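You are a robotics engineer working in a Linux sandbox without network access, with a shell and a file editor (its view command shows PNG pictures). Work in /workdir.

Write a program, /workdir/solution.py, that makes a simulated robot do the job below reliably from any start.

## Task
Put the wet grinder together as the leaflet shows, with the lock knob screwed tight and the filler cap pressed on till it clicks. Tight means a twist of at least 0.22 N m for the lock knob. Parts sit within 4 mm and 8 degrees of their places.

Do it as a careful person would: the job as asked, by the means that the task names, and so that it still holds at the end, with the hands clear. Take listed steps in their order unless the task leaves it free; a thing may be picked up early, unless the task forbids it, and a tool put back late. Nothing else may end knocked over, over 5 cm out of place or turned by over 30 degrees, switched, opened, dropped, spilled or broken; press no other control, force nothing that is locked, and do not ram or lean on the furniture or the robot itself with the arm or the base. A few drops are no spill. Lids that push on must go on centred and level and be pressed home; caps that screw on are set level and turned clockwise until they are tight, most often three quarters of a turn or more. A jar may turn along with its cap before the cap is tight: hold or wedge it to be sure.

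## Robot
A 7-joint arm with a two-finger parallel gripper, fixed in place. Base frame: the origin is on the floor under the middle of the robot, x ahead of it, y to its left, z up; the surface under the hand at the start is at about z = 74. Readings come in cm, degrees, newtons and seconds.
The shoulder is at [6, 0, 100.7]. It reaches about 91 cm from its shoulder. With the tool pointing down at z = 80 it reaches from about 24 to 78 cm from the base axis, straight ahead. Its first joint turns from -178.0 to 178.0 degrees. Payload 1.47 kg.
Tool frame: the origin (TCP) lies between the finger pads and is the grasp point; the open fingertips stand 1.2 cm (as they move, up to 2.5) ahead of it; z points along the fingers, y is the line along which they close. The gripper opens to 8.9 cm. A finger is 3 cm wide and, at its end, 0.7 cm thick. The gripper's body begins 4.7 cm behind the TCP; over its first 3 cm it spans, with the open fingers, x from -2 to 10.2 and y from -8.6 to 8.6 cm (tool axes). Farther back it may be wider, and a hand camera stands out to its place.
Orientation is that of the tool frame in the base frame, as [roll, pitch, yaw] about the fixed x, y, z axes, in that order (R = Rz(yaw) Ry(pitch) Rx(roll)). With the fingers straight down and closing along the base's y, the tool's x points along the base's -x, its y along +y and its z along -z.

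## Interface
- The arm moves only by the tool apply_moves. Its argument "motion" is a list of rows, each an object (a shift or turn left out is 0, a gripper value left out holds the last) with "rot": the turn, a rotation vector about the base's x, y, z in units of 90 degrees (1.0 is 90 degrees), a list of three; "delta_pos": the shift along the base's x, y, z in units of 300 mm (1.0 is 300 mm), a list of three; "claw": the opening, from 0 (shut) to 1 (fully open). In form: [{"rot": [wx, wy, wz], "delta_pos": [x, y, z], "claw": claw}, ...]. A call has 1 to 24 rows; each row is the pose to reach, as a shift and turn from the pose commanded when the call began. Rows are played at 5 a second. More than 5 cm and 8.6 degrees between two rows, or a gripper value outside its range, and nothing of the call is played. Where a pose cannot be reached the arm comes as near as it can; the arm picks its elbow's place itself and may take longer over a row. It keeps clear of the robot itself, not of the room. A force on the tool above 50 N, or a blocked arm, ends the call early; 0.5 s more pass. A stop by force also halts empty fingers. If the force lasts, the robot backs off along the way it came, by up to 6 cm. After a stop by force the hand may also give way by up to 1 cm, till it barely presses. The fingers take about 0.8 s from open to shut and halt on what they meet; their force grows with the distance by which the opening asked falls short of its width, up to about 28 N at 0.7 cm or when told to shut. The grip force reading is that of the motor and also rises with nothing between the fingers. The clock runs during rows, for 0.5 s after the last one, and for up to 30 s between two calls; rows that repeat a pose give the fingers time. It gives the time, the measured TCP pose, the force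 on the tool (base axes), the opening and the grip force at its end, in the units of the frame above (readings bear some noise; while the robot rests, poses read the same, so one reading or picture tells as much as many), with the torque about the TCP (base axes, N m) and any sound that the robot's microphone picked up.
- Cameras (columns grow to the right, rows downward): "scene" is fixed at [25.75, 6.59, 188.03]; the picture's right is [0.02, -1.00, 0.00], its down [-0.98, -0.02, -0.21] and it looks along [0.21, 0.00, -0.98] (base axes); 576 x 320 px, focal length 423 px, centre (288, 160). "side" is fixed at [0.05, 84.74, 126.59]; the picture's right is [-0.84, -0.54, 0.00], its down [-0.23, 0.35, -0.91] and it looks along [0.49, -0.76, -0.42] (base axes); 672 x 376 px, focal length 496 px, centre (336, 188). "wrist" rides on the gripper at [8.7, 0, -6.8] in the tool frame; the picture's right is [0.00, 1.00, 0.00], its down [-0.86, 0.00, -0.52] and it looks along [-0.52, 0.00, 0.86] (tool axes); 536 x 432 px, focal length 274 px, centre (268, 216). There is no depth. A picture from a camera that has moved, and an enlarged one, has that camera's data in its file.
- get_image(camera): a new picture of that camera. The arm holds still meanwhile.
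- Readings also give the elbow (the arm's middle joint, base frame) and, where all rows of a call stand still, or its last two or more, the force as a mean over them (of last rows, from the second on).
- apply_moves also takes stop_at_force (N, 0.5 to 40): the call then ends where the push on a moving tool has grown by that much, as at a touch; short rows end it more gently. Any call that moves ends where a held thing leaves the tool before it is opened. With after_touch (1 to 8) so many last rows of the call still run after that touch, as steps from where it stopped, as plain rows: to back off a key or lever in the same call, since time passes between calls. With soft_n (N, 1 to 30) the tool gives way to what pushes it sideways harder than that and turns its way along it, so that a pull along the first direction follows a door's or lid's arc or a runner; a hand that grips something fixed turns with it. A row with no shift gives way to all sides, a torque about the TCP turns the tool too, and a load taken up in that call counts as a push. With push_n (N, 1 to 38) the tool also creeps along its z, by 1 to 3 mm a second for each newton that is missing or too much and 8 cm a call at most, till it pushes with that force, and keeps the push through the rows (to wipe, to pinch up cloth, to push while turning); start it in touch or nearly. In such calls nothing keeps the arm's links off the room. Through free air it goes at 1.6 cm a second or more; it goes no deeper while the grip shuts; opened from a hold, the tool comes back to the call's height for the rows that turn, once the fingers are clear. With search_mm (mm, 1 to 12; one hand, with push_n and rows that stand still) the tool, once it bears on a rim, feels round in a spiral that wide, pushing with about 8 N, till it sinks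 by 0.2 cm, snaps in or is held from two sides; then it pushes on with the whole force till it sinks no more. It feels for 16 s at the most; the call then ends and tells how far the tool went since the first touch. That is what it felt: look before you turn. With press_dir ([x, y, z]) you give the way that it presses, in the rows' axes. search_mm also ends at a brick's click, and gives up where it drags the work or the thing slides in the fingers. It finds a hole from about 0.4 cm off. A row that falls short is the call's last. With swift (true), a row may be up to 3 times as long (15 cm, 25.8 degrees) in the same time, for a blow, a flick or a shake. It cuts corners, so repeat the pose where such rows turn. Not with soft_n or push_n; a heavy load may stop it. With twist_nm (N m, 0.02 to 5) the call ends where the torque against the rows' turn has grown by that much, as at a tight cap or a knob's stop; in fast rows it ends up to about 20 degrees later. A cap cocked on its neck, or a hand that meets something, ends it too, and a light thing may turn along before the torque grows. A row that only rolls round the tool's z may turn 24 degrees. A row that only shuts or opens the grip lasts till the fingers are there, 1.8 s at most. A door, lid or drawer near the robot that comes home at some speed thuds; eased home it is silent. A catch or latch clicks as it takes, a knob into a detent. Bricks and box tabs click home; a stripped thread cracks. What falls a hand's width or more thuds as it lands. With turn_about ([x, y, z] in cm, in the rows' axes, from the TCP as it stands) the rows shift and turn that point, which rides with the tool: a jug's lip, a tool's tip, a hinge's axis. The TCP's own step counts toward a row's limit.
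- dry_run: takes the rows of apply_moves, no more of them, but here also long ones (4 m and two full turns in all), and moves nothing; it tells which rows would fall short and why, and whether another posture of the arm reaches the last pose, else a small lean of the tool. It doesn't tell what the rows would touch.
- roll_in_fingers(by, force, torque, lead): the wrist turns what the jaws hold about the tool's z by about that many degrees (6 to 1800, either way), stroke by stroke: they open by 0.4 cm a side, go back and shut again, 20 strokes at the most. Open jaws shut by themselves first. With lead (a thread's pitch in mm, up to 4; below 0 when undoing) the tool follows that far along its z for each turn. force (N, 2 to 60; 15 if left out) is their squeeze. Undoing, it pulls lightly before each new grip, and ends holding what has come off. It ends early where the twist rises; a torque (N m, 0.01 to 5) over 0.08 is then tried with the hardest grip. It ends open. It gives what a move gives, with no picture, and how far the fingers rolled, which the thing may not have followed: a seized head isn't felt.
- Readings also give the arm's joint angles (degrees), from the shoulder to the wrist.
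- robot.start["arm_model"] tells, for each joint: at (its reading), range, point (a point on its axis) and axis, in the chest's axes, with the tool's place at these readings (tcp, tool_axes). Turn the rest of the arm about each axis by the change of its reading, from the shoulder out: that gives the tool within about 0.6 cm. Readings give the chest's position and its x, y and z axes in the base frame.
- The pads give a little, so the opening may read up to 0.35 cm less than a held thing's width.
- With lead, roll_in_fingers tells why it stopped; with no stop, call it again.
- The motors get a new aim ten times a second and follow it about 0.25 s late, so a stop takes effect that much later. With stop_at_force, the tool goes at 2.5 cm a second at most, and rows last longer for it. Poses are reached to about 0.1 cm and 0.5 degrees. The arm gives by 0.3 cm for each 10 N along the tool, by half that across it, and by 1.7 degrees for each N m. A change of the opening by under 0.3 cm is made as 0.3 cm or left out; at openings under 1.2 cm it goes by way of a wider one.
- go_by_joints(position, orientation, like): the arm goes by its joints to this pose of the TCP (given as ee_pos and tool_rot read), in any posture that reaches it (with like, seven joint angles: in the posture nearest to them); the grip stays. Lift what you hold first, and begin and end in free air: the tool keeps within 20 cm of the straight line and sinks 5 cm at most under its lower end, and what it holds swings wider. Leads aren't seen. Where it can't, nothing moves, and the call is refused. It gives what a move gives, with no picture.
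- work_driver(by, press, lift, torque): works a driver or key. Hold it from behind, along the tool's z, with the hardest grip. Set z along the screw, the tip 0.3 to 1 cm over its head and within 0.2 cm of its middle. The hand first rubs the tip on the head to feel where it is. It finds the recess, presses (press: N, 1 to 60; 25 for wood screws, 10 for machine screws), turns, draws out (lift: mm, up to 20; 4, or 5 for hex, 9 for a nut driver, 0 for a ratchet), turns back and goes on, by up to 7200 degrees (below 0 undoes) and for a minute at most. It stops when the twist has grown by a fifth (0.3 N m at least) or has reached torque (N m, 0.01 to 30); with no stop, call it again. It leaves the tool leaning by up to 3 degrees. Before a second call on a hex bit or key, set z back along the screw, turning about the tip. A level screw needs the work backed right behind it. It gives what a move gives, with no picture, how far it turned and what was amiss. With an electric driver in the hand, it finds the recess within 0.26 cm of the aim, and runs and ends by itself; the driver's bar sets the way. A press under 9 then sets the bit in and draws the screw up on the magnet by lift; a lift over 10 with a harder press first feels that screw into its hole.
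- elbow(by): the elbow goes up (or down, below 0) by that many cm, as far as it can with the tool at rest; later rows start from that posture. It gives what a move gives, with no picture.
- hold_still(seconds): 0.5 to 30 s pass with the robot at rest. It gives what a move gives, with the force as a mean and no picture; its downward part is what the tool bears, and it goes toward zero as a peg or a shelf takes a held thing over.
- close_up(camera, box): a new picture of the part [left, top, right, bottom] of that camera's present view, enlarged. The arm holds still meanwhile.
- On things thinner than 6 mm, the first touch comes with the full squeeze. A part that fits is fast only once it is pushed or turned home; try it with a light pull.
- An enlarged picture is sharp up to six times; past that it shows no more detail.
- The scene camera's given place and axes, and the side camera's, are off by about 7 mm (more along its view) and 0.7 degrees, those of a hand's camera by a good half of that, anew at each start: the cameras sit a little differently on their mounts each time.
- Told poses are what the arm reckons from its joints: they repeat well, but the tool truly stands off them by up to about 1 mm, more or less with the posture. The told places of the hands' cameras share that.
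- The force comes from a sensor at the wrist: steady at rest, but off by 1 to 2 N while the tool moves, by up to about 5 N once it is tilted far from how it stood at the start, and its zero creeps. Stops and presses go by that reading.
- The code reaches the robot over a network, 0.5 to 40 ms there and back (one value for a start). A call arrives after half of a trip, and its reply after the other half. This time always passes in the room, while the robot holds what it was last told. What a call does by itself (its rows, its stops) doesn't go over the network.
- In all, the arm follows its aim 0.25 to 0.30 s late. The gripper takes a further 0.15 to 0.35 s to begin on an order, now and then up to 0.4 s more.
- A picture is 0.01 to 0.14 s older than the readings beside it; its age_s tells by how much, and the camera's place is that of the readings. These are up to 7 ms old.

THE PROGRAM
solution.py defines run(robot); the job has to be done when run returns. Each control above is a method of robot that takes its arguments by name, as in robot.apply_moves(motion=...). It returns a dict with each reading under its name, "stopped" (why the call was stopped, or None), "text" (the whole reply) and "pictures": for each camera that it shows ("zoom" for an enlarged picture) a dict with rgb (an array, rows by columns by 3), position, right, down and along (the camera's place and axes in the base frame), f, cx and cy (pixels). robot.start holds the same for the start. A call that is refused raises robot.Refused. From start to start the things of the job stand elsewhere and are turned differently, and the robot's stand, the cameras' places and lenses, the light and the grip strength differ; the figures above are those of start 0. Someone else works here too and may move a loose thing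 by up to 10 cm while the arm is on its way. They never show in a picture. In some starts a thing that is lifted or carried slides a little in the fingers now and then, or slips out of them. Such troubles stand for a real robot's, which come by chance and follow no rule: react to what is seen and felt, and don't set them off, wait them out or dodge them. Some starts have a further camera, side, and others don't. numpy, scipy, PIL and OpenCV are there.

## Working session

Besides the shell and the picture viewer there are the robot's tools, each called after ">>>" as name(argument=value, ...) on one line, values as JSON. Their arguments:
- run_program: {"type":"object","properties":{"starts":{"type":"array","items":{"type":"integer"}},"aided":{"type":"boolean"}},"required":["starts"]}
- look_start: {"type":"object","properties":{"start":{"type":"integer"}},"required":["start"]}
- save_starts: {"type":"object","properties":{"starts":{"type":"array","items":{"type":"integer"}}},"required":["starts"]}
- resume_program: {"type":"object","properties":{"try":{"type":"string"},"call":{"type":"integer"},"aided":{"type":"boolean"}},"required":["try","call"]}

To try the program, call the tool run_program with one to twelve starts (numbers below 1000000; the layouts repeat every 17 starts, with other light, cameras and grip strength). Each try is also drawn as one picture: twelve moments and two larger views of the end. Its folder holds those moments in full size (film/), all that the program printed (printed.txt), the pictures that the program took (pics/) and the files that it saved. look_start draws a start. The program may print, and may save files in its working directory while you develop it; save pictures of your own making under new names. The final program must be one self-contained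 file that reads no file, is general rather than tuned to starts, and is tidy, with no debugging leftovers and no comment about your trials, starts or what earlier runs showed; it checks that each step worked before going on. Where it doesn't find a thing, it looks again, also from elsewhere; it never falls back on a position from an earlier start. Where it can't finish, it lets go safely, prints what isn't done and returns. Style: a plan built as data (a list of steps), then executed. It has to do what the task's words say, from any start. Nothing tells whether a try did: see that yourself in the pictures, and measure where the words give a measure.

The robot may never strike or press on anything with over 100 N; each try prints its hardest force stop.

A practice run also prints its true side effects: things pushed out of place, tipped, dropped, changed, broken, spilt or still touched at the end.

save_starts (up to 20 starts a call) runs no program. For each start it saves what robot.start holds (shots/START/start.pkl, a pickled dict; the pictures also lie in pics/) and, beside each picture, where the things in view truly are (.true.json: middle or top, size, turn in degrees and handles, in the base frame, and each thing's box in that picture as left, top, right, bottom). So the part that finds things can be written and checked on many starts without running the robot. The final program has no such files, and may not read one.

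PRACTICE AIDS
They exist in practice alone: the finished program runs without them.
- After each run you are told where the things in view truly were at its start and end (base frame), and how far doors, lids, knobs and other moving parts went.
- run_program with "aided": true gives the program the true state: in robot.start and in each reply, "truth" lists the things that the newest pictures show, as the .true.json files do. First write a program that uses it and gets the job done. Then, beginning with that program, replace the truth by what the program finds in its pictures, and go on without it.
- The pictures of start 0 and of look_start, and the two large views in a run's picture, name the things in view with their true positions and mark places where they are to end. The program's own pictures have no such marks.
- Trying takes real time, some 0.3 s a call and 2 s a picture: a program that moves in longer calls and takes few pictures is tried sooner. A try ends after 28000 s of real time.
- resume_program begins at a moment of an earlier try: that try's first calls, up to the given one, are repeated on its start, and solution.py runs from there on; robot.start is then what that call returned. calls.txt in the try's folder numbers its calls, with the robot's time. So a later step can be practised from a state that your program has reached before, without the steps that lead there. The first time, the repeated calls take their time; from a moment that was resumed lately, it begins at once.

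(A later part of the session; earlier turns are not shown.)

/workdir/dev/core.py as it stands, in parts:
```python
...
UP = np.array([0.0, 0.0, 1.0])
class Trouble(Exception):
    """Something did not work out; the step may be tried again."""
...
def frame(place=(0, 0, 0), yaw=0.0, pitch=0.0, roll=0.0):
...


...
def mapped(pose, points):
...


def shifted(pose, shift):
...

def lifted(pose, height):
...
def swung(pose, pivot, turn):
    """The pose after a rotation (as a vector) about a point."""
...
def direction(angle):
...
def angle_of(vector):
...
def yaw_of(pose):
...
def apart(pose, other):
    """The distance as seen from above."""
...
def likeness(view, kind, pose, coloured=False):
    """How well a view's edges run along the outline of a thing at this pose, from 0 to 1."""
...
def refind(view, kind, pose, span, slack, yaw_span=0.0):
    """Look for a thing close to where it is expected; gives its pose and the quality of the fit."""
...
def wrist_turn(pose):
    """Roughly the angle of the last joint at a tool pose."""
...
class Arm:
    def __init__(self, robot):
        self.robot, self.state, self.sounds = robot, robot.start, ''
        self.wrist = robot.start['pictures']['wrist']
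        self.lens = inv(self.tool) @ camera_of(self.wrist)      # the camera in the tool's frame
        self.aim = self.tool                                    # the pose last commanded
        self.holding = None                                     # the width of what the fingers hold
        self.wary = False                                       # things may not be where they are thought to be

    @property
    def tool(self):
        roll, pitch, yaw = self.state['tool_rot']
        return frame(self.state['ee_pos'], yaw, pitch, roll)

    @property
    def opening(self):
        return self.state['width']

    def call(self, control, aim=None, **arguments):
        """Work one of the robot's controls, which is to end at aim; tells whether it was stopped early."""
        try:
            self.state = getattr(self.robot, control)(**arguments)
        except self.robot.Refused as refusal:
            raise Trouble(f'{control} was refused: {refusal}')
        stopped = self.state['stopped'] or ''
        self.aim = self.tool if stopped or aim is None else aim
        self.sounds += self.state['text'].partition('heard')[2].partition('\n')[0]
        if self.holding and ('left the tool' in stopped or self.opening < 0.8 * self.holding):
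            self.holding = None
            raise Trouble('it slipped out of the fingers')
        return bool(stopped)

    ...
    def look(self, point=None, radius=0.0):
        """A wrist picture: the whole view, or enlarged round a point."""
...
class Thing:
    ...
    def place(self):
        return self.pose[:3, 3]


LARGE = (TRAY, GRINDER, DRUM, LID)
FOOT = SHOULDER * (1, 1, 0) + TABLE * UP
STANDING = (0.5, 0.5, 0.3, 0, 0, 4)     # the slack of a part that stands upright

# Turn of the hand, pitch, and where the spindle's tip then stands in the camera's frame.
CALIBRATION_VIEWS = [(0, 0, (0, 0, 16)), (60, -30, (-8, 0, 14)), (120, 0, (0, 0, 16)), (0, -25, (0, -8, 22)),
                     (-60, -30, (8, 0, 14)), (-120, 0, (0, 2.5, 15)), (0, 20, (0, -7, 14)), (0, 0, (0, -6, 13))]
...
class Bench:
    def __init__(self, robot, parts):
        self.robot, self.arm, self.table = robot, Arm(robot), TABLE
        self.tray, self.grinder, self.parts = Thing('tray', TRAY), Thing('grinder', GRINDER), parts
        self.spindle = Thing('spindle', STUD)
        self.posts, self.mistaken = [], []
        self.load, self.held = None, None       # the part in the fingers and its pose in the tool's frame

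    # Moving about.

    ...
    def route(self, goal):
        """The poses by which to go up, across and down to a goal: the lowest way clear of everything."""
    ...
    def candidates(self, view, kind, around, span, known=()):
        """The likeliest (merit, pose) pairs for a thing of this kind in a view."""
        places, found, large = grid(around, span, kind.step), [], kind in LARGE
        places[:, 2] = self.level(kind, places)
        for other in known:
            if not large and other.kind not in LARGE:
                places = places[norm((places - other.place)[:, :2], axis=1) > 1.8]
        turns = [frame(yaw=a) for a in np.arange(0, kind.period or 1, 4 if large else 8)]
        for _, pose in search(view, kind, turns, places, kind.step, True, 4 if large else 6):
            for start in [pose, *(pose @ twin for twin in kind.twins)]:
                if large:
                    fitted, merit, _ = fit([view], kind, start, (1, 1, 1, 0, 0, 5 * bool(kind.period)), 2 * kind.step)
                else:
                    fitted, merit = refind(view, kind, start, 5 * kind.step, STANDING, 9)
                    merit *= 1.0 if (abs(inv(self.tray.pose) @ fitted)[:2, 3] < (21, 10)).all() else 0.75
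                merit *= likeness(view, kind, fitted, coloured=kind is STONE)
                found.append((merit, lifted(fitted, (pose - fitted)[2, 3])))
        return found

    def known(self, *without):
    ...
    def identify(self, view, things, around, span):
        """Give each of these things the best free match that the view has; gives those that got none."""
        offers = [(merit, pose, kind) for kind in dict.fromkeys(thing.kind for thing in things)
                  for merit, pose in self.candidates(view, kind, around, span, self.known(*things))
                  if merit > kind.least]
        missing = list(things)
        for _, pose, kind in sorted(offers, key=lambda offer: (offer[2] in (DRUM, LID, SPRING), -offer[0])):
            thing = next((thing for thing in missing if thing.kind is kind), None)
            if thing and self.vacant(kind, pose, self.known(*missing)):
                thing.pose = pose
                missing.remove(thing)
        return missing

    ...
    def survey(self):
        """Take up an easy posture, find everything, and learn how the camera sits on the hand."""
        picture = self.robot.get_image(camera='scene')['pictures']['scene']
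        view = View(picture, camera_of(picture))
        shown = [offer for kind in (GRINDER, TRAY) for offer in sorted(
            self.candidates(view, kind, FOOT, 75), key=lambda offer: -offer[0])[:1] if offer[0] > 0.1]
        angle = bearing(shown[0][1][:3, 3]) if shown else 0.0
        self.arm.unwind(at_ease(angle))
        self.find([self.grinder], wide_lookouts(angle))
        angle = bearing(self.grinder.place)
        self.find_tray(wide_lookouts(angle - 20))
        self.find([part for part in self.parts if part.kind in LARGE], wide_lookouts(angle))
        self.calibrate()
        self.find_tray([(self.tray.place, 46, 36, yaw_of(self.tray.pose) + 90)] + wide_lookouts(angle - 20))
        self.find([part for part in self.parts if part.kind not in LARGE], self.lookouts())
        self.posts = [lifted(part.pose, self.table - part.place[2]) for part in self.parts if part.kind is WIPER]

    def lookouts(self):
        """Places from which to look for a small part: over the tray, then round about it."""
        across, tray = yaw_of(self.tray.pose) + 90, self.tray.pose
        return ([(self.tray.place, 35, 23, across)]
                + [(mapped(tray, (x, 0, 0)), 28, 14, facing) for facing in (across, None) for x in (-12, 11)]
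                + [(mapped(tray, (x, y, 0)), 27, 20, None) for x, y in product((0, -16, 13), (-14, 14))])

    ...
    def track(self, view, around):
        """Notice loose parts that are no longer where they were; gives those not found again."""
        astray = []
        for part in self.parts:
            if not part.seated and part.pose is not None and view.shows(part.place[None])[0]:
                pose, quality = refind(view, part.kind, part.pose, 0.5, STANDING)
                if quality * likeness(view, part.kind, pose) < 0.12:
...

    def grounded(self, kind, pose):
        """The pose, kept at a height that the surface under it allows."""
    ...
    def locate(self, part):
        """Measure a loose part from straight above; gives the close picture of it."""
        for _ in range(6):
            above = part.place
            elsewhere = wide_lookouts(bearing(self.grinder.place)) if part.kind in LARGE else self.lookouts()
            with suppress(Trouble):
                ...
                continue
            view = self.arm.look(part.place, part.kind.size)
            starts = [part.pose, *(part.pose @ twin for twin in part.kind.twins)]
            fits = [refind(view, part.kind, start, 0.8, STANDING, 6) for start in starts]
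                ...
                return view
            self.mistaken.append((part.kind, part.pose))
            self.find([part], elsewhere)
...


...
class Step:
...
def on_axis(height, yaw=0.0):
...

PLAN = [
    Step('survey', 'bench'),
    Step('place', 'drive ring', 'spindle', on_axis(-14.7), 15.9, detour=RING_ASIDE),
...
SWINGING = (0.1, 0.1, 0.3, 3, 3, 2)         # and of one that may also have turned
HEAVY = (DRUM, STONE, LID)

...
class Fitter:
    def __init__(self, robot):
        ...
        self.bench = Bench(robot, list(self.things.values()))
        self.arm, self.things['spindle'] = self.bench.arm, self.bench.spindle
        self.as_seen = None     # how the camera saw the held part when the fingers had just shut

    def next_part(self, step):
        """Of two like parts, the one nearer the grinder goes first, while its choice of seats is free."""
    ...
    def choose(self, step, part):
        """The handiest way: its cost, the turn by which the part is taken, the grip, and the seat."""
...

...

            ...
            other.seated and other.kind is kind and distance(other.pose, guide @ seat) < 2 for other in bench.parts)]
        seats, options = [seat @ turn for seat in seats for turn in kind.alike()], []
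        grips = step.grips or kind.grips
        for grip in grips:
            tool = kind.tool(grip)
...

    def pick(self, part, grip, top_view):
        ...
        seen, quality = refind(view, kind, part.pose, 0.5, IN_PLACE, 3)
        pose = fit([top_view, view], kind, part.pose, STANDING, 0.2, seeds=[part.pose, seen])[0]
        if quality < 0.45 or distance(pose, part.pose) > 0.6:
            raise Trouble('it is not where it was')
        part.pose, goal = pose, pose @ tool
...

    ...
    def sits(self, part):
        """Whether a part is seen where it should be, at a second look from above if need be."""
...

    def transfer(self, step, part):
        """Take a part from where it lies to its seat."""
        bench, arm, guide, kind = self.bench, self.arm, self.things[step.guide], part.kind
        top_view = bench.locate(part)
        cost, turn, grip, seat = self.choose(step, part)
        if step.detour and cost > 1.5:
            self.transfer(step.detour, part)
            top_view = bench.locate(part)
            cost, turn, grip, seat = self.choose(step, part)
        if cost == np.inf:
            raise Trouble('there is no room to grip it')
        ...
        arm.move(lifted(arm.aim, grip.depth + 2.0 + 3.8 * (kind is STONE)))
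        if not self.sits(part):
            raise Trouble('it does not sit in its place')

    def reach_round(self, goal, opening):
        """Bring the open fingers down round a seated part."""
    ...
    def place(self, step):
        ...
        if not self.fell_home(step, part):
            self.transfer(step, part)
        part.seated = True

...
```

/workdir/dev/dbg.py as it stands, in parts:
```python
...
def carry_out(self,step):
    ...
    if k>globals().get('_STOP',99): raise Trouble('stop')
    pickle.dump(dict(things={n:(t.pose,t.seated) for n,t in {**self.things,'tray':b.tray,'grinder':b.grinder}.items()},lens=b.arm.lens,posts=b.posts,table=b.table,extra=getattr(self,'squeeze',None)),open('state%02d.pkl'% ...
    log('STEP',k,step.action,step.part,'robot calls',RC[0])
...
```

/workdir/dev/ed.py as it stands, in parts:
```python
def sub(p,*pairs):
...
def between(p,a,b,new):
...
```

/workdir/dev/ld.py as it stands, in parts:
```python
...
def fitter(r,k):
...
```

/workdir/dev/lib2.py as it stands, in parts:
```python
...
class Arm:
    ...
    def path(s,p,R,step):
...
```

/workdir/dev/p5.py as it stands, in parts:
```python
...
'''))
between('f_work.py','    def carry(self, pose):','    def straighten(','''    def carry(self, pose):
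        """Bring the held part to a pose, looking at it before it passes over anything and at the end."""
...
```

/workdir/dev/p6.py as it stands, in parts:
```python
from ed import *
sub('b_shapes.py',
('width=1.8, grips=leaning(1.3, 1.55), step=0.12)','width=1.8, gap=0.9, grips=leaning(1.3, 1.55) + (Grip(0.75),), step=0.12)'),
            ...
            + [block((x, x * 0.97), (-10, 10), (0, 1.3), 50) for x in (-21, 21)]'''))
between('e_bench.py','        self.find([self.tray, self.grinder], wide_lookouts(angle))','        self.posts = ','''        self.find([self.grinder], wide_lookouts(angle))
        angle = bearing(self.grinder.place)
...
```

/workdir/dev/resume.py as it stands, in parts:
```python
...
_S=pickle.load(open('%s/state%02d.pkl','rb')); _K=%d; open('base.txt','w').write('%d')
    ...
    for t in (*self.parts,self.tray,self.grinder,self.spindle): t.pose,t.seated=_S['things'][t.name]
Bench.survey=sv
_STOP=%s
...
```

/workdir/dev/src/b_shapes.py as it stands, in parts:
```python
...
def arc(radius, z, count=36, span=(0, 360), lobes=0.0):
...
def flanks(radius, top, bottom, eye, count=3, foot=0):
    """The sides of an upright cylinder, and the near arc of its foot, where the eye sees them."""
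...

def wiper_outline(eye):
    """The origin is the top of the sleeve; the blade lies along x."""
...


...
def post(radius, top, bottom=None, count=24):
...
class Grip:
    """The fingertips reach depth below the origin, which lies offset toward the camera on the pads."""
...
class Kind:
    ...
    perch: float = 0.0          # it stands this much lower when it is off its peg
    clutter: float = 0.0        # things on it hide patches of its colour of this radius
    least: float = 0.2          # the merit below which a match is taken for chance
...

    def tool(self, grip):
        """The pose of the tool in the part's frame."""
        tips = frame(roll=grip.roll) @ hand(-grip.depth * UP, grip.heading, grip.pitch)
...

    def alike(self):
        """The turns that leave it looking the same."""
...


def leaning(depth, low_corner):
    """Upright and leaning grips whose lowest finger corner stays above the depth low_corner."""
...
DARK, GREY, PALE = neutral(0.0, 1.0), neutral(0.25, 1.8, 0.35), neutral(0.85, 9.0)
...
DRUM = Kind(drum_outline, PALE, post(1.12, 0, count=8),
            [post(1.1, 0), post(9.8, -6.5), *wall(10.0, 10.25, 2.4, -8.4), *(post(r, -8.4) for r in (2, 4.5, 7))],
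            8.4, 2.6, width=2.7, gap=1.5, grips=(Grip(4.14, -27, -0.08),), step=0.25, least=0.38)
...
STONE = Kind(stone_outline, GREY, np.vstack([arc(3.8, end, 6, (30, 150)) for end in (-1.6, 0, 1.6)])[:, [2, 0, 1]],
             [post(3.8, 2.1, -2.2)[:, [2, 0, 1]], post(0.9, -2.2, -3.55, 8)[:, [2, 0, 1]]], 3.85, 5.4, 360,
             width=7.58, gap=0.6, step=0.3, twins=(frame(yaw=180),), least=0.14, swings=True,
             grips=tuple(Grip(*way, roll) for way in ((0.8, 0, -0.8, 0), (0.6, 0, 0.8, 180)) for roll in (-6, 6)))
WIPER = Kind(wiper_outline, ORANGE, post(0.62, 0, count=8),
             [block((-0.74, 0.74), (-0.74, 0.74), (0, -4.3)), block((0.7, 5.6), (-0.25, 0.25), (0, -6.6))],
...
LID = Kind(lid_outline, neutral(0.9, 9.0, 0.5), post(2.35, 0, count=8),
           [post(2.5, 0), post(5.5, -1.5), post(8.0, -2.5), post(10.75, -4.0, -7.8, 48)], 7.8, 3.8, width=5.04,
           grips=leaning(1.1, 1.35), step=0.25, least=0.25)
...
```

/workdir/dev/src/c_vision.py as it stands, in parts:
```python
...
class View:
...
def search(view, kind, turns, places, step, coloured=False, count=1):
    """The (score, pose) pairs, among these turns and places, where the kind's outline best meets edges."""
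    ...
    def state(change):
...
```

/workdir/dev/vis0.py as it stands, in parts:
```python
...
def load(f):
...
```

View /workdir/dev/m1.png

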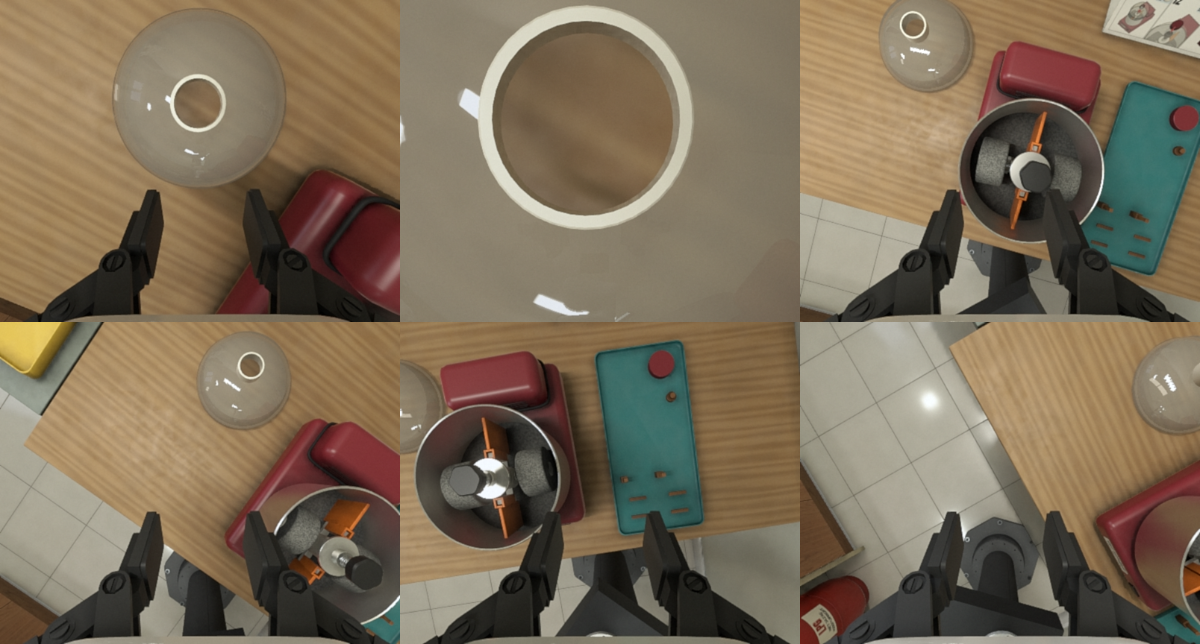

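```bash
cd /workdir/runs; ls -d 04* 05* | wc -l; for d in 04[0-9]_* 05[0-57-9]_*; do if [ -s $d/printed.txt ]; then echo "$d: $(tr '\n' '|' < $d/printed.txt | sed 's/place //g; s/it slipped out of the fingers/SLIP/g; s/it is not where it was/moved/g' | cut -c1-150)"; fi; done
```

```text
130
040_start0: drive ring: the fingers did not close on it|roller holder: SLIP|first stone: it does not sit in its place|first stone: there is no room to grip it|fir
040_start1: Giving up: not found: grinder.  Not fitted: drive ring, drum, nylon washer, roller holder, first stone, second stone, first wiper, second wiper, rolle
040_start18: first stone: it does not sit in its place|first stone: not found: first stone|first stone: it does not go on|first stone: SLIP|first stone: it does no
040_start3: first stone: it does not sit in its place|first stone: there is no room to grip it|first stone: there is no room to grip it|first stone: there is no r
041_start0: second stone: SLIP|
041_start1: drum: SLIP|filler cap: the lid is not where it was|filler cap: the lid is not where it was|filler cap: the lid is not where it was|filler cap: the lid
041_start2: drum: SLIP|drum: SLIP|drum: not found: drum|drum: not found: drum|drum: not found: drum|Giving up: could not the drum.  Not done: drum, nylon washer, 
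041_start3: second wiper: there is no room to grip it|second wiper: there is no room to grip it|second wiper: there is no room to grip it|second wiper: there is n
042_start2: drum: SLIP|drum: not found: drum|drum: not found: drum|drum: the arm fell short of its aim|drum: not found: drum|Giving up: could not the drum.  Not d
043_start2: Giving up: stop.  Not done: nylon washer, roller holder, first stone, second stone, first wiper, second wiper, align roller holder, pressure plate, sp
044_start3: first stone: it does not sit in its place|
044_start4: Giving up: not found: lid.  Not done: drive ring, drum, nylon washer, roller holder, first stone, second stone, first wiper, second wiper, align rolle
044_start5: drive ring: SLIP|drum: SLIP|align roller holder: it does not stay in line|align roller holder: it does not stay in line|align roller holder: it does n
044_start6: second wiper: SLIP|second wiper: there is no room to grip it|second wiper: there is no room to grip it|second wiper: there is no room to grip it|secon
044_start7: align roller holder: it does not stay in line|align roller holder: it does not stay in line|align roller holder: it does not stay in line|align roller
044_start8: first stone: there is no room to grip it|first stone: there is no room to grip it|first stone: there is no room to grip it|first stone: there is no ro
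045_start7: ^^^^^^^^^^^^|  File "solution.py", line 1316, in run|    fitter.carry_out(undone[0])|    ~~~~~~~~~~~~~~~~^^^^^^^^^^^|  File "solution.py", line 1378, 
046_start7: first stone: there is no room to grip it|first stone: there is no room to grip it|first stone: there is no room to grip it|first stone: there is no ro
047_start7: first stone: SLIP|Giving up: stop.  Not done: align roller holder, pressure plate, spring, lock knob, tighten lock knob, lid, filler cap, press filler
048_start21: lock knob: there is no room to grip it|lock knob: there is no room to grip it|lock knob: there is no room to grip it|lock knob: there is no room to gr
048_start25: lid: the fingers did not close on it|
048_start26: drum: the fingers caught on something|
048_start28: Giving up: not found: second stone.  Not done: drive ring, drum, nylon washer, roller holder, first stone, second stone, first wiper, second wiper, pr
048_start29: first stone: it does not sit in its place|
048_start30: drum: SLIP|
048_start31: second stone: SLIP|lock knob: it does not sit in its place|lock knob: not found: lock knob|lock knob: not found: lock knob|lock knob: not found: lock 
048_start33: first stone: it does not sit in its place|
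048_start36: lid: the arm fell short of its aim or touched something|lid: the arm fell short of its aim or touched something|lid: the arm fell short of its aim or 
049_start28: drive ring: moved|
049_start31: second wiper: the arm fell short of its aim or touched something|
049_start40: first stone: it does not go on|first stone: moved|second stone: moved|second stone: not found: second stone|second stone: not found: second stone|seco
049_start41: pressure plate: SLIP|
050_start40: lid: SLIP|
050_start54: drum: SLIP|drum: the arm was stopped: stopped in row 6: the force on the tool passed its limit at 50 N (the readings are from after the stop); the com
050_start56: Giving up: there is no clear way for the hand.  Not done: drive ring, drum, nylon washer, roller holder, align roller holder, first stone, second ston
050_start57: drive ring: SLIP|drum: moved|
050_start63: drum: SLIP|
050_start64: second stone: there is no to look from|second stone: there is no to look from|second stone: there is no to look from|second stone: there is no to look
051_start54: survey bench: not found: drum, lid|drum: SLIP|nylon washer: there is no room to grip it|nylon washer: there is no room to grip it|nylon washer: there 
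051_start66: drive ring: SLIP|
051_start70: drum: SLIP|lid: moved|
051_start72: second stone: SLIP|
052_start54: drum: SLIP|pressure plate: SLIP|
052_start76: lock knob: moved|
052_start79: roller holder: SLIP|
052_start81: drive ring: SLIP|drum: moved|nylon washer: SLIP|pressure plate: SLIP|pressure plate: SLIP|
052_start84: pressure plate: the fingers did not close on it|
053_start85: drive ring: SLIP|lock knob: the fingers did not close on it|
053_start86: pressure plate: moved|
053_start88: pressure plate: the fingers did not close on it|
053_start90: lock knob: moved|
053_start92: second stone: SLIP|
054_start94: first stone: it does not sit in its place|second stone: it does not sit in its place|first wiper: it does not sit in its place|second wiper: it does n
055_start101: drum: SLIP|second stone: SLIP|first wiper: the arm fell short of its aim or touched something|first wiper: not found: first wiper|first wiper: not fou
055_start103: second stone: SLIP|
055_start104: drum: SLIP|
055_start106: spring: moved|
055_start108: first stone: SLIP|
057_start101: lid: SLIP|
057_start109: drive ring: SLIP|
057_start110: drum: SLIP|lid: SLIP|
057_start111: roller holder: SLIP|
057_start115: filler cap: moved|
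058_start120: drum: SLIP|spring: moved|
058_start122: drum: moved|
058_start124: lid: moved|
058_start129: second stone: SLIP|second stone: not found: second stone|second stone: moved|second stone: not found: second stone|second stone: not found: second sto
058_start130: lid: not found: lid|lid: not found: lid|lid: not found: lid|lid: not found: lid|lid: not found: lid|Giving up: could not the lid.  Not done: lid, fill
058_start131: drive ring: SLIP|drum: moved|second stone: SLIP|second stone: not found: second stone|second stone: not found: second stone|second stone: not found: s
```

```bash
cd /workdir/runs; python - <<'E'
import glob,re
for d in sorted(glob.glob('04[4-9]_*')+glob.glob('05[0-357]_*')):
    try: L=open(d+'/log.txt').read().split('\n')
    except: continue
    held=None
    for i,l in enumerate(L):
        if l.startswith('  HELD'):
            held=l.split(' pick')[0][7:]; 
            j=i
            while ' apply ' not in L[j]: j-=1
            p0=[float(x) for x in re.search(r'\[([^\]]*)\]',L[j].split('}')[-1]).group(1).split(',')]; t0=float(L[j].split()[0]); n=0
        if ' apply ' in l and held: n+=1; last=l
        if l.startswith('!') and 'slipped' in l and held:
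            p=[float(x) for x in re.search(r'\[([^\]]*)\]',last.split('}')[-1]).group(1).split(',')]
            print(d[:3],d[9:],held,'call',n,'dt %.1f'%(float(last.split()[0])-t0),'dz %.1f dxy %.1f'%(p[2]-p0[2],((p[0]-p0[0])**2+(p[1]-p0[1])**2)**.5),'thud' if 'thud' in last else '', re.findall(r'stopped in row \d+',last), last.split()[2]); held=None
E
```

```text
044 5 drive ring call 2 dt 3.8 dz 6.5 dxy 0.1  ['stopped in row 4'] 4
044 5 drum call 2 dt 5.6 dz 16.4 dxy 0.2 thud ['stopped in row 10'] 18
044 6 second wiper call 8 dt 16.3 dz 15.8 dxy 28.2  [] 4
047 7 first stone call 2 dt 4.3 dz 7.8 dxy 0.1  ['stopped in row 3'] 9
048 30 drum call 2 dt 5.2 dz 21.0 dxy 0.0  ['stopped in row 13'] 18
048 31 second stone call 1 dt 2.9 dz 3.0 dxy 0.2  ['stopped in row 8'] 8
049 41 pressure plate call 1 dt 1.9 dz 2.5 dxy 0.1  ['stopped in row 8'] 8
050 40 lid call 2 dt 5.4 dz 20.3 dxy 0.0 thud ['stopped in row 13'] 16
050 54 drum call 6 dt 19.5 dz 27.6 dxy 22.1  ['stopped in row 1'] 4
050 57 drive ring call 2 dt 4.0 dz 17.4 dxy 0.1  ['stopped in row 7'] 8
050 63 drum call 18 dt 63.7 dz 23.1 dxy 28.2  ['stopped in row 8'] 13
051 54 drum call 13 dt 47.8 dz 21.3 dxy 24.1  ['stopped in row 2'] 2
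051 66 drive ring call 10 dt 28.4 dz 9.2 dxy 27.1  ['stopped in row 24'] 24
051 70 drum call 10 dt 24.8 dz 19.0 dxy 24.9  ['stopped in row 14'] 24
051 72 second stone call 2 dt 4.4 dz 21.1 dxy 0.0  ['stopped in row 8'] 11
052 54 drum call 10 dt 26.3 dz 18.5 dxy 24.9  ['stopped in row 14'] 24
052 54 pressure plate call 2 dt 3.4 dz 10.6 dxy 0.0  ['stopped in row 4'] 7
052 79 roller holder call 2 dt 4.1 dz 16.6 dxy 0.0  ['stopped in row 6'] 10
052 81 drive ring call 10 dt 21.2 dz 8.2 dxy 6.7  ['stopped in row 17'] 24
052 81 nylon washer call 8 dt 16.5 dz 20.6 dxy 34.9  ['stopped in row 12'] 24
052 81 pressure plate call 1 dt 1.7 dz 2.5 dxy 0.0  ['stopped in row 7'] 8
052 81 pressure plate call 2 dt 3.9 dz 15.1 dxy 0.1  ['stopped in row 6'] 7
053 85 drive ring call 4 dt 8.8 dz 29.3 dxy 25.1 thud ['stopped in row 17'] 19
053 92 second stone call 2 dt 4.2 dz 13.4 dxy 0.0  ['stopped in row 5'] 11
055 101 drum call 2 dt 5.5 dz 16.5 dxy 0.2 thud ['stopped in row 10'] 18
055 101 second stone call 2 dt 4.0 dz 14.2 dxy 0.1  ['stopped in row 6'] 11
055 103 second stone call 1 dt 2.8 dz 2.7 dxy 0.2  ['stopped in row 8'] 8
055 104 drum call 11 dt 25.5 dz 20.7 dxy 24.7  ['stopped in row 2'] 24
055 108 first stone call 2 dt 4.2 dz 6.1 dxy 0.0  ['stopped in row 3'] 12
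057 101 lid call 2 dt 4.4 dz 13.9 dxy 0.1 thud ['stopped in row 9'] 15
057 109 drive ring call 5 dt 9.9 dz 25.5 dxy 27.0 thud ['stopped in row 4'] 4
057 110 drum call 10 dt 26.2 dz 17.7 dxy 26.0  ['stopped in row 16'] 24
057 110 lid call 4 dt 7.8 dz 21.2 dxy 3.8 thud ['stopped in row 8'] 13
057 111 roller holder call 2 dt 3.9 dz 19.1 dxy 0.1  ['stopped in row 7'] 9
```

```bash
cd /workdir/runs; python - <<'E'
import cv2,numpy as np,glob,json
out=[]
for s in (129,131):
    fs=sorted(glob.glob('058_start%d/pics/*.png'%s))
    # last wrist pictures before/after the slip
    w=[f for f in fs if 'wrist' in f]
    print(s,[f.split('/')[-1][:3] for f in w])
E
awk '$1>=215 && $1<=262' 058_start129/calls.txt | tr '\n' ';'; ls 058_start129/pics | grep png | awk -F_ '$1>225 && $1<300' | tr '\n' ' '
```

```text
129 ['000', '040', '081', '117', '150', '191', '230', '250', '284', '309', '318', '335', '368']
131 ['000', '045', '077', '090', '092', '130', '162', '202', '240', '259', '283', '288', '312', '317', '354', '405', '409', '442', '473', '494', '496', '517', '520', '524']
215 394.8 s apply_moves;216 394.8 s get_image;217 406.3 s apply_moves;218 406.3 s close_up;219 428.2 s apply_moves;220 428.2 s close_up;221 437.4 s apply_moves;222 437.4 s close_up;223 449.4 s apply_moves;224 449.4 s close_up;225 463.0 s apply_moves;226 463.0 s close_up;227 475.1 s apply_moves;228 475.1 s close_up;229 484.2 s apply_moves;230 484.2 s close_up;231 497.3 s apply_moves;232 497.3 s close_up;233 505.6 s apply_moves;234 511.7 s apply_moves;235 511.7 s close_up;236 525.9 s apply_moves;237 526.0 s close_up;238 545.6 s apply_moves;239 545.6 s close_up;240 557.7 s apply_moves;241 557.7 s close_up;242 561.0 s apply_moves;243 562.8 s apply_moves;244 575.8 s apply_moves;245 575.8 s get_image;246 587.8 s apply_moves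;247 587.8 s close_up;248 610.7 s apply_moves;249 610.7 s close_up;250 620.1 s apply_moves;251 620.2 s close_up;252 633.4 s apply_moves;253 633.4 s close_up;254 647.2 s apply_moves;255 647.2 s close_up;256 659.5 s apply_moves;257 659.5 s close_up;258 668.6 s apply_moves;259 668.6 s close_up;260 681.8 s apply_moves;261 681.8 s close_up;262 690.4 s apply_moves;227_zoom.png 230_wrist.png 231_zoom.png 235_zoom.png 242_zoom.png 250_wrist.png 252_zoom.png 255_zoom.png 257_zoom.png 259_zoom.png 262_zoom.png 264_zoom.png 266_zoom.png 269_zoom.png 272_zoom.png 275_zoom.png 277_zoom.png 280_zoom.png 284_wrist.png 287_zoom.png 289_zoom.png 292_zoom.png 294_zoom.png 296_zoom.png 299_zoom.png 
```

```bash
cd /workdir/runs; python - <<'E'
import cv2,numpy as np,json
out=[]
for s,f,P in ((129,'250_wrist',(4.9,-43,78)),(129,'284_wrist',(4.9,-43,78)),(131,'283_wrist',(36.4,-18.4,78)),(131,'312_wrist',(36.4,-18.4,78))):
    im=cv2.imread('058_start%d/pics/%s.png'%(s,f)); c=json.load(open('058_start%d/pics/%s.json'%(s,f)))
    d=np.array(P)-c['position']; z=d@c['along']; u=c['cx']+c['f']*(d@c['right'])/z; v=c['cy']+c['f']*(d@c['down'])/z
    h=c['f']*9/z; M=np.float32([[160/h,0,160-u*160/h],[0,160/h,160-v*160/h]])
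    out.append(cv2.warpAffine(im,M,(320,320),flags=cv2.INTER_CUBIC))
cv2.imwrite('/workdir/dev/m1.png',np.hstack(out))
E
```

```text
(no output)
```

View /workdir/dev/m1.png

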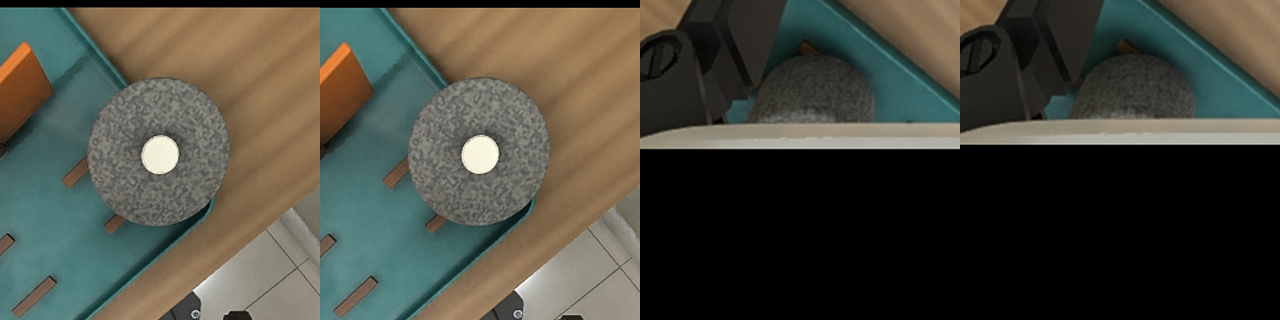

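```bash
cd /workdir/dev; cp -r src src_058; python - <<'E'
from ed import *
sub('b_shapes.py',
('''def wiper_outline(eye):''','''def flat_stone_outline(eye):
    """A stone that lies with its button up; the origin is the middle of the upper face."""
    return np.vstack([arc(3.74, 0), arc(0.87, 1.53, 14), flanks(3.8, -0.2, -3.95, eye, 3, 10)])


def wiper_outline(eye):'''),
('''    clutter: float = 0.0 ''','''    tilt: float = 0.0           # it may lie askew by about this much
    clutter: float = 0.0 '''),
('''    def tool(self, grip):
''','''    @property
    def slack(self):
        """How far off its pose may be where it stands."""
        return 0.5, 0.5, 0.3, self.tilt, self.tilt, 4

    def tool(self, grip):
'''),
('''WIPER = Kind(''','''FLAT_STONE = Kind(flat_stone_outline, GREY, post(2.5, 0, count=8), [post(3.8, 0, -4.0), post(0.9, 1.55)], 4.7, 5.4,
                  width=7.58, grips=leaning(2.5, 2.9) + (Grip(1.4),), step=0.3, perch=0.7, tilt=6.0, least=0.25,
                  swings=True)
WIPER = Kind('''))
sub('e_bench.py',
('''        return self.pose[:3, 3]

''','''        return self.pose[:3, 3]

    @property
    def guises(self):
        """The kinds as which it is sought: a stone that has gone astray may have toppled."""
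        stones = STONE, FLAT_STONE
        return stones if self.kind in stones and self.pose is not None else (self.kind,)

'''),
('''STANDING = (0.5, 0.5, 0.3, 0, 0, 4)     # the slack of a part that stands upright
''',''),
('''        self.posts, self.mistaken = [], []
''','''        self.clearing = Thing('clearing', FLAT_STONE)       # a spot of open table
        self.posts, self.mistaken, self.vacated = [], [], None
'''),
("refind(view, kind, start, 5 * kind.step, STANDING, 9)","refind(view, kind, start, 5 * kind.step, kind.slack, 9)"),
("dict.fromkeys(thing.kind for thing in things)","dict.fromkeys(kind for thing in things for kind in thing.guises)"),
("if thing.kind is kind), None)","if kind in thing.guises), None)"),
("                thing.pose = pose\n                missing","                thing.kind, thing.pose = kind, pose\n                missing"),
('''for part in self.parts if part.kind is WIPER]
''','''for part in self.parts if part.kind is WIPER]
        self.vacated = next(lifted(part.pose, self.table - part.place[2]) for part in self.parts if part.kind is DRUM)

    def choose_clearing(self, part):
        """Of the table that the drum has left free, the spot farthest from everything but this part."""
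        spots = [shifted(self.vacated, 4 * direction(angle)) for angle in range(0, 360, 45)]
        self.clearing.pose = max(spots, key=lambda spot: min(apart(spot, other.pose) for other in self.known(part)))
'''),
("refind(view, part.kind, part.pose, 0.5, STANDING)","refind(view, part.kind, part.pose, 0.5, part.kind.slack)"),
('''        for _ in range(6):
            above = part.place
''','''        self.mistaken = []
        for _ in range(6):
            above = part.place
'''))
between('e_bench.py','''            view = self.arm.look(part.place, part.kind.size)
''','''            self.mistaken.append''','''            view, kind = self.arm.look(part.place, part.kind.size), part.kind
            starts = [part.pose, *(part.pose @ twin for twin in kind.twins)]
            for span in (0.8, 2.0):
                pose, quality = max((refind(view, kind, start, span, kind.slack, 6) for start in starts),
                                    key=lambda found: found[1] * likeness(view, kind, found[0]))
                if quality > 0.55:
                    part.pose = self.grounded(kind, pose)
                    return view
''')
sub('e_bench.py',("self.mistaken.append((part.kind, part.pose))","self.mistaken.append((kind, part.pose))"))
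sub('f_work.py',
('''
PLAN = [''','''# A stone that has toppled is taken aslant, turned through a right angle and set on its rim.
STONE_ASIDE = Step('place', 'stone', 'clearing', on_axis(4.0))
STAND_UP = Step('place', 'stone', 'clearing', tuple(frame(3.8 * UP, pitch=pitch) for pitch in (-90, 90)),
                grips=(Grip(3.0, -48, -0.7), Grip(2.9, -56, -0.8)), detour=STONE_ASIDE)

PLAN = ['''),
("HEAVY = (DRUM, STONE, LID)","HEAVY = (DRUM, STONE, FLAT_STONE, LID)"),
('''        self.arm, self.things['spindle'] = self.bench.arm, self.bench.spindle
''','''        self.arm = self.bench.arm
        self.things.update(spindle=self.bench.spindle, clearing=self.bench.clearing)
'''),
('''        seats, options = [seat @ turn for seat in seats for turn in kind.alike()], []
        grips = step.grips or kind.grips
''','''        seats = [swung(seat, seat[:3, 3], yaw_of(turn) * UP) for seat in seats for turn in kind.alike()]
        grips, options = step.grips or kind.grips, []
'''),
("kind, part.pose, STANDING, 0.2,","kind, part.pose, kind.slack, 0.2,"),
('''    def transfer(self, step, part):
        """Take a part from where it lies to its seat."""
        bench, arm, guide, kind = self.bench, self.arm, self.things[step.guide], part.kind
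        top_view = bench.locate(part)
        cost, turn, grip, seat = self.choose(step, part)
        if step.detour and cost > 1.5:
            self.transfer(step.detour, part)
            top_view = bench.locate(part)
            cost, turn, grip, seat = self.choose(step, part)
''','''    def next_leg(self, step, part):
        """The step itself, or what has to be done with the part before it."""
        if part.kind is FLAT_STONE:
            step = STAND_UP
            self.bench.choose_clearing(part)
        aside = step.detour
        if aside and apart(part.pose, self.things[aside.guide].pose @ aside.seats[0]) > 2.0:
            return aside if self.choose(step, part)[0] > 1.5 else step
        return step

    def transfer(self, step, part, top_view):
        """Take a part from where it lies to a seat."""
        bench, arm, guide, kind = self.bench, self.arm, self.things[step.guide], part.kind
        cost, turn, grip, seat = self.choose(step, part)
'''),
('''        if not self.sits(part):
            raise Trouble('it does not sit in its place')

    def reach_round''','''        if step is STAND_UP:
            part.kind, part.pose = STONE, frame(mapped(part.pose, -2.0 * UP), angle_of(-part.pose[:3, 2]))

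    def fetch(self, step, part):
        """Bring a part to its seat, by as many legs as that takes, and see that it sits there."""
        for _ in range(5):
            top_view = self.bench.locate(part)
            leg = self.next_leg(step, part)
            self.transfer(leg, part, top_view)
            if leg is step:
                break
        if leg is not step or not self.sits(part):
            raise Trouble('it does not sit in its place')

    def reach_round'''),
('''            self.transfer(step, part)
        part.seated''','''            self.fetch(step, part)
        part.seated'''))
E
grep -n STANDING src/*.py; python build.py dbg.py; awk 'length>120{print FILENAME": "FNR": "length}' core.py; cat t29.py | head -40
```

```text
from ld import *
import collections,time
rng=np.random.default_rng(1); R={RING:2.7,WASHER:1.4,HOLDER:4,STONE:4,WIPER:3,PLATE:2.85,SPRING:0.9,KNOB:2,CAP:2.8}
res=collections.defaultdict(list); N=int(sys.argv[1])
for r in ('55:97','55:98','55:99','55:104','55:106','55:107'):
  for k,step in enumerate(PLAN[1:]):
    if step.action!='place' or k not in [int(x) for x in sys.argv[2].split(',')]: continue
    f=fitter(r,k); b=f.bench; part=f.next_part(step); p0=part.pose; room=b.heights(0.8,part); n=0
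    pts=np.vstack(part.kind.solids)
    for _ in range(400):
        d=rng.uniform(3,10)*direction(rng.uniform(0,360)); p=shifted(p0,d)@frame(yaw=rng.uniform(-15,15))
        P=mapped(p,pts); h=room.under(np.vstack([P,p[:3,3]]))
        if h.max()>74.5 or h.min()<74.3: continue
        part.pose=p; c=f.choose(step,part)[0]
        if step.detour and c>1.5: c=f.choose(step.detour,part)[0]
        res[step.part].append(c); n+=1
        if n==N: break
for k,c in res.items(): c=np.array(c); print('%-15s n%d inf %.2f cramped %.2f'%(k,len(c),np.isinf(c).mean(),((c>3)&np.isfinite(c)).mean()))
```

```bash
cd /workdir/dev; cat > t30.py <<'E'
from ld import *
import time
rng=np.random.default_rng(1)
seen=set()
for d in sorted(glob.glob('/workdir/runs/05[357]_*'))[::-1]:
    r='%d:%s'%(int(d.split('/')[-1][:3]),d.split('start')[-1]); lay=int(r.split(':')[1])%17
    if lay in seen or not os.path.exists(d+'/state06.pkl'): continue
    seen.add(lay)
    f0=fitter(r,1); f=fitter(r,6); b=f.bench; drum=f0.things['drum']
    b.vacated=lifted(drum.pose,b.table-drum.place[2]); step=PLAN[7]; part=f.next_part(step); p0=part.pose.copy(); out=[]
    for k in range(6):
        part.kind=FLAT_STONE; part.pose=frame((*(mapped(p0,(rng.uniform(-1,4),rng.uniform(-1.5,1.5),0))[:2]),78.8),0,rng.normal()*4,rng.normal()*4)
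        b.choose_clearing(part); out.append('%.1f/%.1f'%(f.choose(STONE_ASIDE,part)[0],f.choose(STAND_UP,part)[0]))
    part.pose=b.clearing.pose@frame(4*UP); t=time.time(); c,turn,grip,seat=f.choose(STAND_UP,part); t=time.time()-t
    tool=FLAT_STONE.tool(grip); a=part.pose@turn@tool; e=b.clearing.pose@seat@tool
    b.load,b.held=part,inv(tool); b.arm.state=dict(b.arm.state); la=lifted(a,2.5); b.arm.state.update(ee_pos=la[:3,3],tool_rot=Rotation.from_matrix(la[:3,:3]).as_euler('xyz',degrees=True),width=7.58)
    try: rt=' '.join('%.0f'%p[2,3] for p in b.route(lifted(e,2.5)))
    except Trouble as x: rt=str(x)
    b.load=None; P=b.clearing.pose@seat; part.kind,part.pose=STONE,frame(mapped(P,-2.0*UP),angle_of(-P[:3,2]))
    print(r,' '.join(out),'| up %.1f p%d wt %.0f %.0f (%.1fs) route'%(c,grip.pitch,wrist_turn(a),wrist_turn(e),t),rt,'| then %.1f'%f.choose(step,part)[0],b.clearing.place[:2].round())
E
python t30.py
```

```text
57:119 0.1/0.2 0.0/1.0 0.0/1.8 0.1/0.3 0.1/0.7 0.0/0.1 | up 0.1 p-48 wt -3 -3 (0.1s) route 82 82 81 | then 2.6 [36. 38.]
57:118 0.0/0.0 0.1/0.0 0.0/0.1 0.0/0.0 0.0/0.2 0.0/0.1 | up 0.0 p-48 wt -2 -2 (0.1s) route 82 82 81 | then 2.5 [13. 46.]
57:117 0.1/0.0 0.0/0.0 0.1/0.0 0.0/0.2 0.0/0.2 0.1/0.2 | up 0.0 p-48 wt 2 2 (0.1s) route 82 82 81 | then 2.6 [37. 37.]
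57:116 0.0/0.4 0.0/0.4 0.0/0.4 0.0/0.4 0.0/0.5 0.0/2.2 | up 0.4 p-48 wt -2 -38 (0.1s) route 82 82 81 | then 3.0 [ 2. 57.]
57:115 0.0/0.0 0.0/0.0 0.0/0.0 0.0/0.0 0.0/0.0 0.0/0.0 | up 0.0 p-48 wt 2 2 (0.1s) route 82 82 81 | then 2.5 [47. 32.]
57:114 0.0/0.3 0.0/0.4 0.0/0.4 0.0/0.0 0.0/0.3 0.0/0.2 | up 0.0 p-48 wt -1 -1 (0.1s) route 82 82 81 | then 2.6 [36. 40.]
57:113 0.0/0.2 0.0/2.7 0.0/0.1 0.0/0.0 0.0/0.2 0.1/0.0 | up 0.0 p-48 wt -0 -0 (0.1s) route 82 82 81 | then 2.5 [58. -0.]
57:112 0.0/0.2 0.0/0.0 0.0/0.1 0.2/0.0 0.0/0.0 0.0/0.3 | up 0.0 p-48 wt -1 -1 (0.1s) route 82 82 81 | then 2.5 [51. -1.]
57:111 0.0/0.0 0.0/0.0 0.0/0.0 0.0/0.2 0.0/0.0 0.0/0.0 | up 0.0 p-48 wt 1 1 (0.1s) route 82 82 81 | then 2.5 [41. 33.]
57:110 0.0/0.4 0.0/0.5 0.0/0.4 0.0/0.4 0.0/0.4 0.0/0.4 | up 0.4 p-48 wt 0 -43 (0.1s) route 82 82 81 | then 2.8 [ 6. 57.]
57:109 0.0/0.0 0.0/0.0 0.0/0.3 0.0/0.0 0.0/0.0 0.0/2.3 | up 0.0 p-48 wt 2 2 (0.1s) route 82 82 81 | then 2.6 [41. 41.]
55:108 0.1/0.0 0.0/0.0 0.1/0.1 0.0/0.0 0.0/0.0 0.0/0.0 | up 0.0 p-48 wt 2 2 (0.1s) route 82 82 81 | then 2.6 [10. 52.]
55:107 0.0/0.1 0.0/0.0 0.0/0.1 0.0/0.2 0.0/0.0 0.0/0.4 | up 0.0 p-48 wt 0 0 (0.1s) route 82 82 81 | then 2.5 [11. 48.]
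55:106 0.0/0.3 0.0/0.3 0.0/0.3 0.0/0.2 0.0/0.3 0.0/0.3 | up 0.2 p-48 wt -1 24 (0.1s) route 82 82 81 | then 2.8 [13. 54.]
55:105 0.0/1.0 0.0/1.0 0.0/0.9 0.0/1.2 0.0/1.0 0.0/0.9 | up 0.7 p-48 wt 2 -66 (0.1s) route 82 82 81 | then 3.3 [-2. 62.]
55:104 0.0/0.0 0.0/0.0 0.0/0.0 0.2/0.0 0.2/0.0 0.0/0.0 | up 0.0 p-48 wt 2 2 (0.1s) route 82 82 81 | then 2.5 [54. -9.]
55:103 0.0/0.5 0.1/0.5 0.0/0.5 0.0/0.4 0.0/0.5 0.0/0.7 | up 0.0 p-48 wt 1 1 (0.1s) route 82 82 81 | then 2.7 [31. 46.]
```

```bash
cd /workdir/dev; python - <<'E'
from ed import *
between('f_work.py','''        if part.kind is FLAT_STONE:
            step = STAND_UP''','''    def transfer''','''        def lies_at(leg):
            return apart(part.pose, self.things[leg.guide].pose @ leg.seats[0]) < 2.0

        if part.kind is FLAT_STONE:
            self.bench.choose_clearing(part)
            return STAND_UP if lies_at(STONE_ASIDE) else STONE_ASIDE
        if step.detour and not lies_at(step.detour) and self.choose(step, part)[0] > 1.5:
            return step.detour
        return step

''')
sub('f_work.py',("Grip(2.9, -56, -0.8)), detour=STONE_ASIDE)","Grip(2.9, -56, -0.8)))"),
("# A stone that has toppled is taken aslant, turned through a right angle and set on its rim.","# A stone that has toppled is laid in the open, taken aslant, turned through a right angle and set on its rim."))
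s=open('dbg.py').read()
s=s.replace("table=b.table,extra=getattr(self,'squeeze',None))","table=b.table,vacated=b.vacated)")
open('dbg.py','w').write(s)
s=open('resume.py').read()
s=s.replace("Bench.survey=sv","    self.vacated=_S.get('vacated')\nBench.survey=sv")
open('resume.py','w').write(s)
E
python build.py dbg.py; cat lg.sh
```

```text
#!/bin/bash
d=$(ls -d /workdir/runs/$(printf %03d ${1%%:*})_start$([[ $1 == *:* ]] && echo ${1##*:} || echo "*")); 
sed -n "/$2/,/$3/p" $d/log.txt | awk -v all=$4 '/^>/{sec=$2} /^[!S]|SLIDE|HELD|SEEN|chose|^> (recover|align|tighten|press)/{print;next} /^>/{if(all)print;next} /   fit/{if(sec!="locate"&&sec!="find"&&(all||sec!="check_hold"))print;next} {if(all||sec=="lower"||sec=="align"||sec=="press"||/push_n|stopped/||(sec=="pick"&&/mean force/&&$0!~/ 0\.[0-9] J/))print}' | sed -e 's/ mean force: \[[^]]*\]//' -e 's/; the commanded.*//' -e 's/the force on the tool changed by as much as was asked/FORCE/' -e "s/'stop_at_force'/sf/" -e "s/'search_mm.*-1\]//" -e 's/, /,/g' -e 's/ calls.*//' -e 's/apply //' -e 's/array//g' -e 's/ J \[[^]]*\]//' -e 's/  */ /g' | cut -c1-200
```

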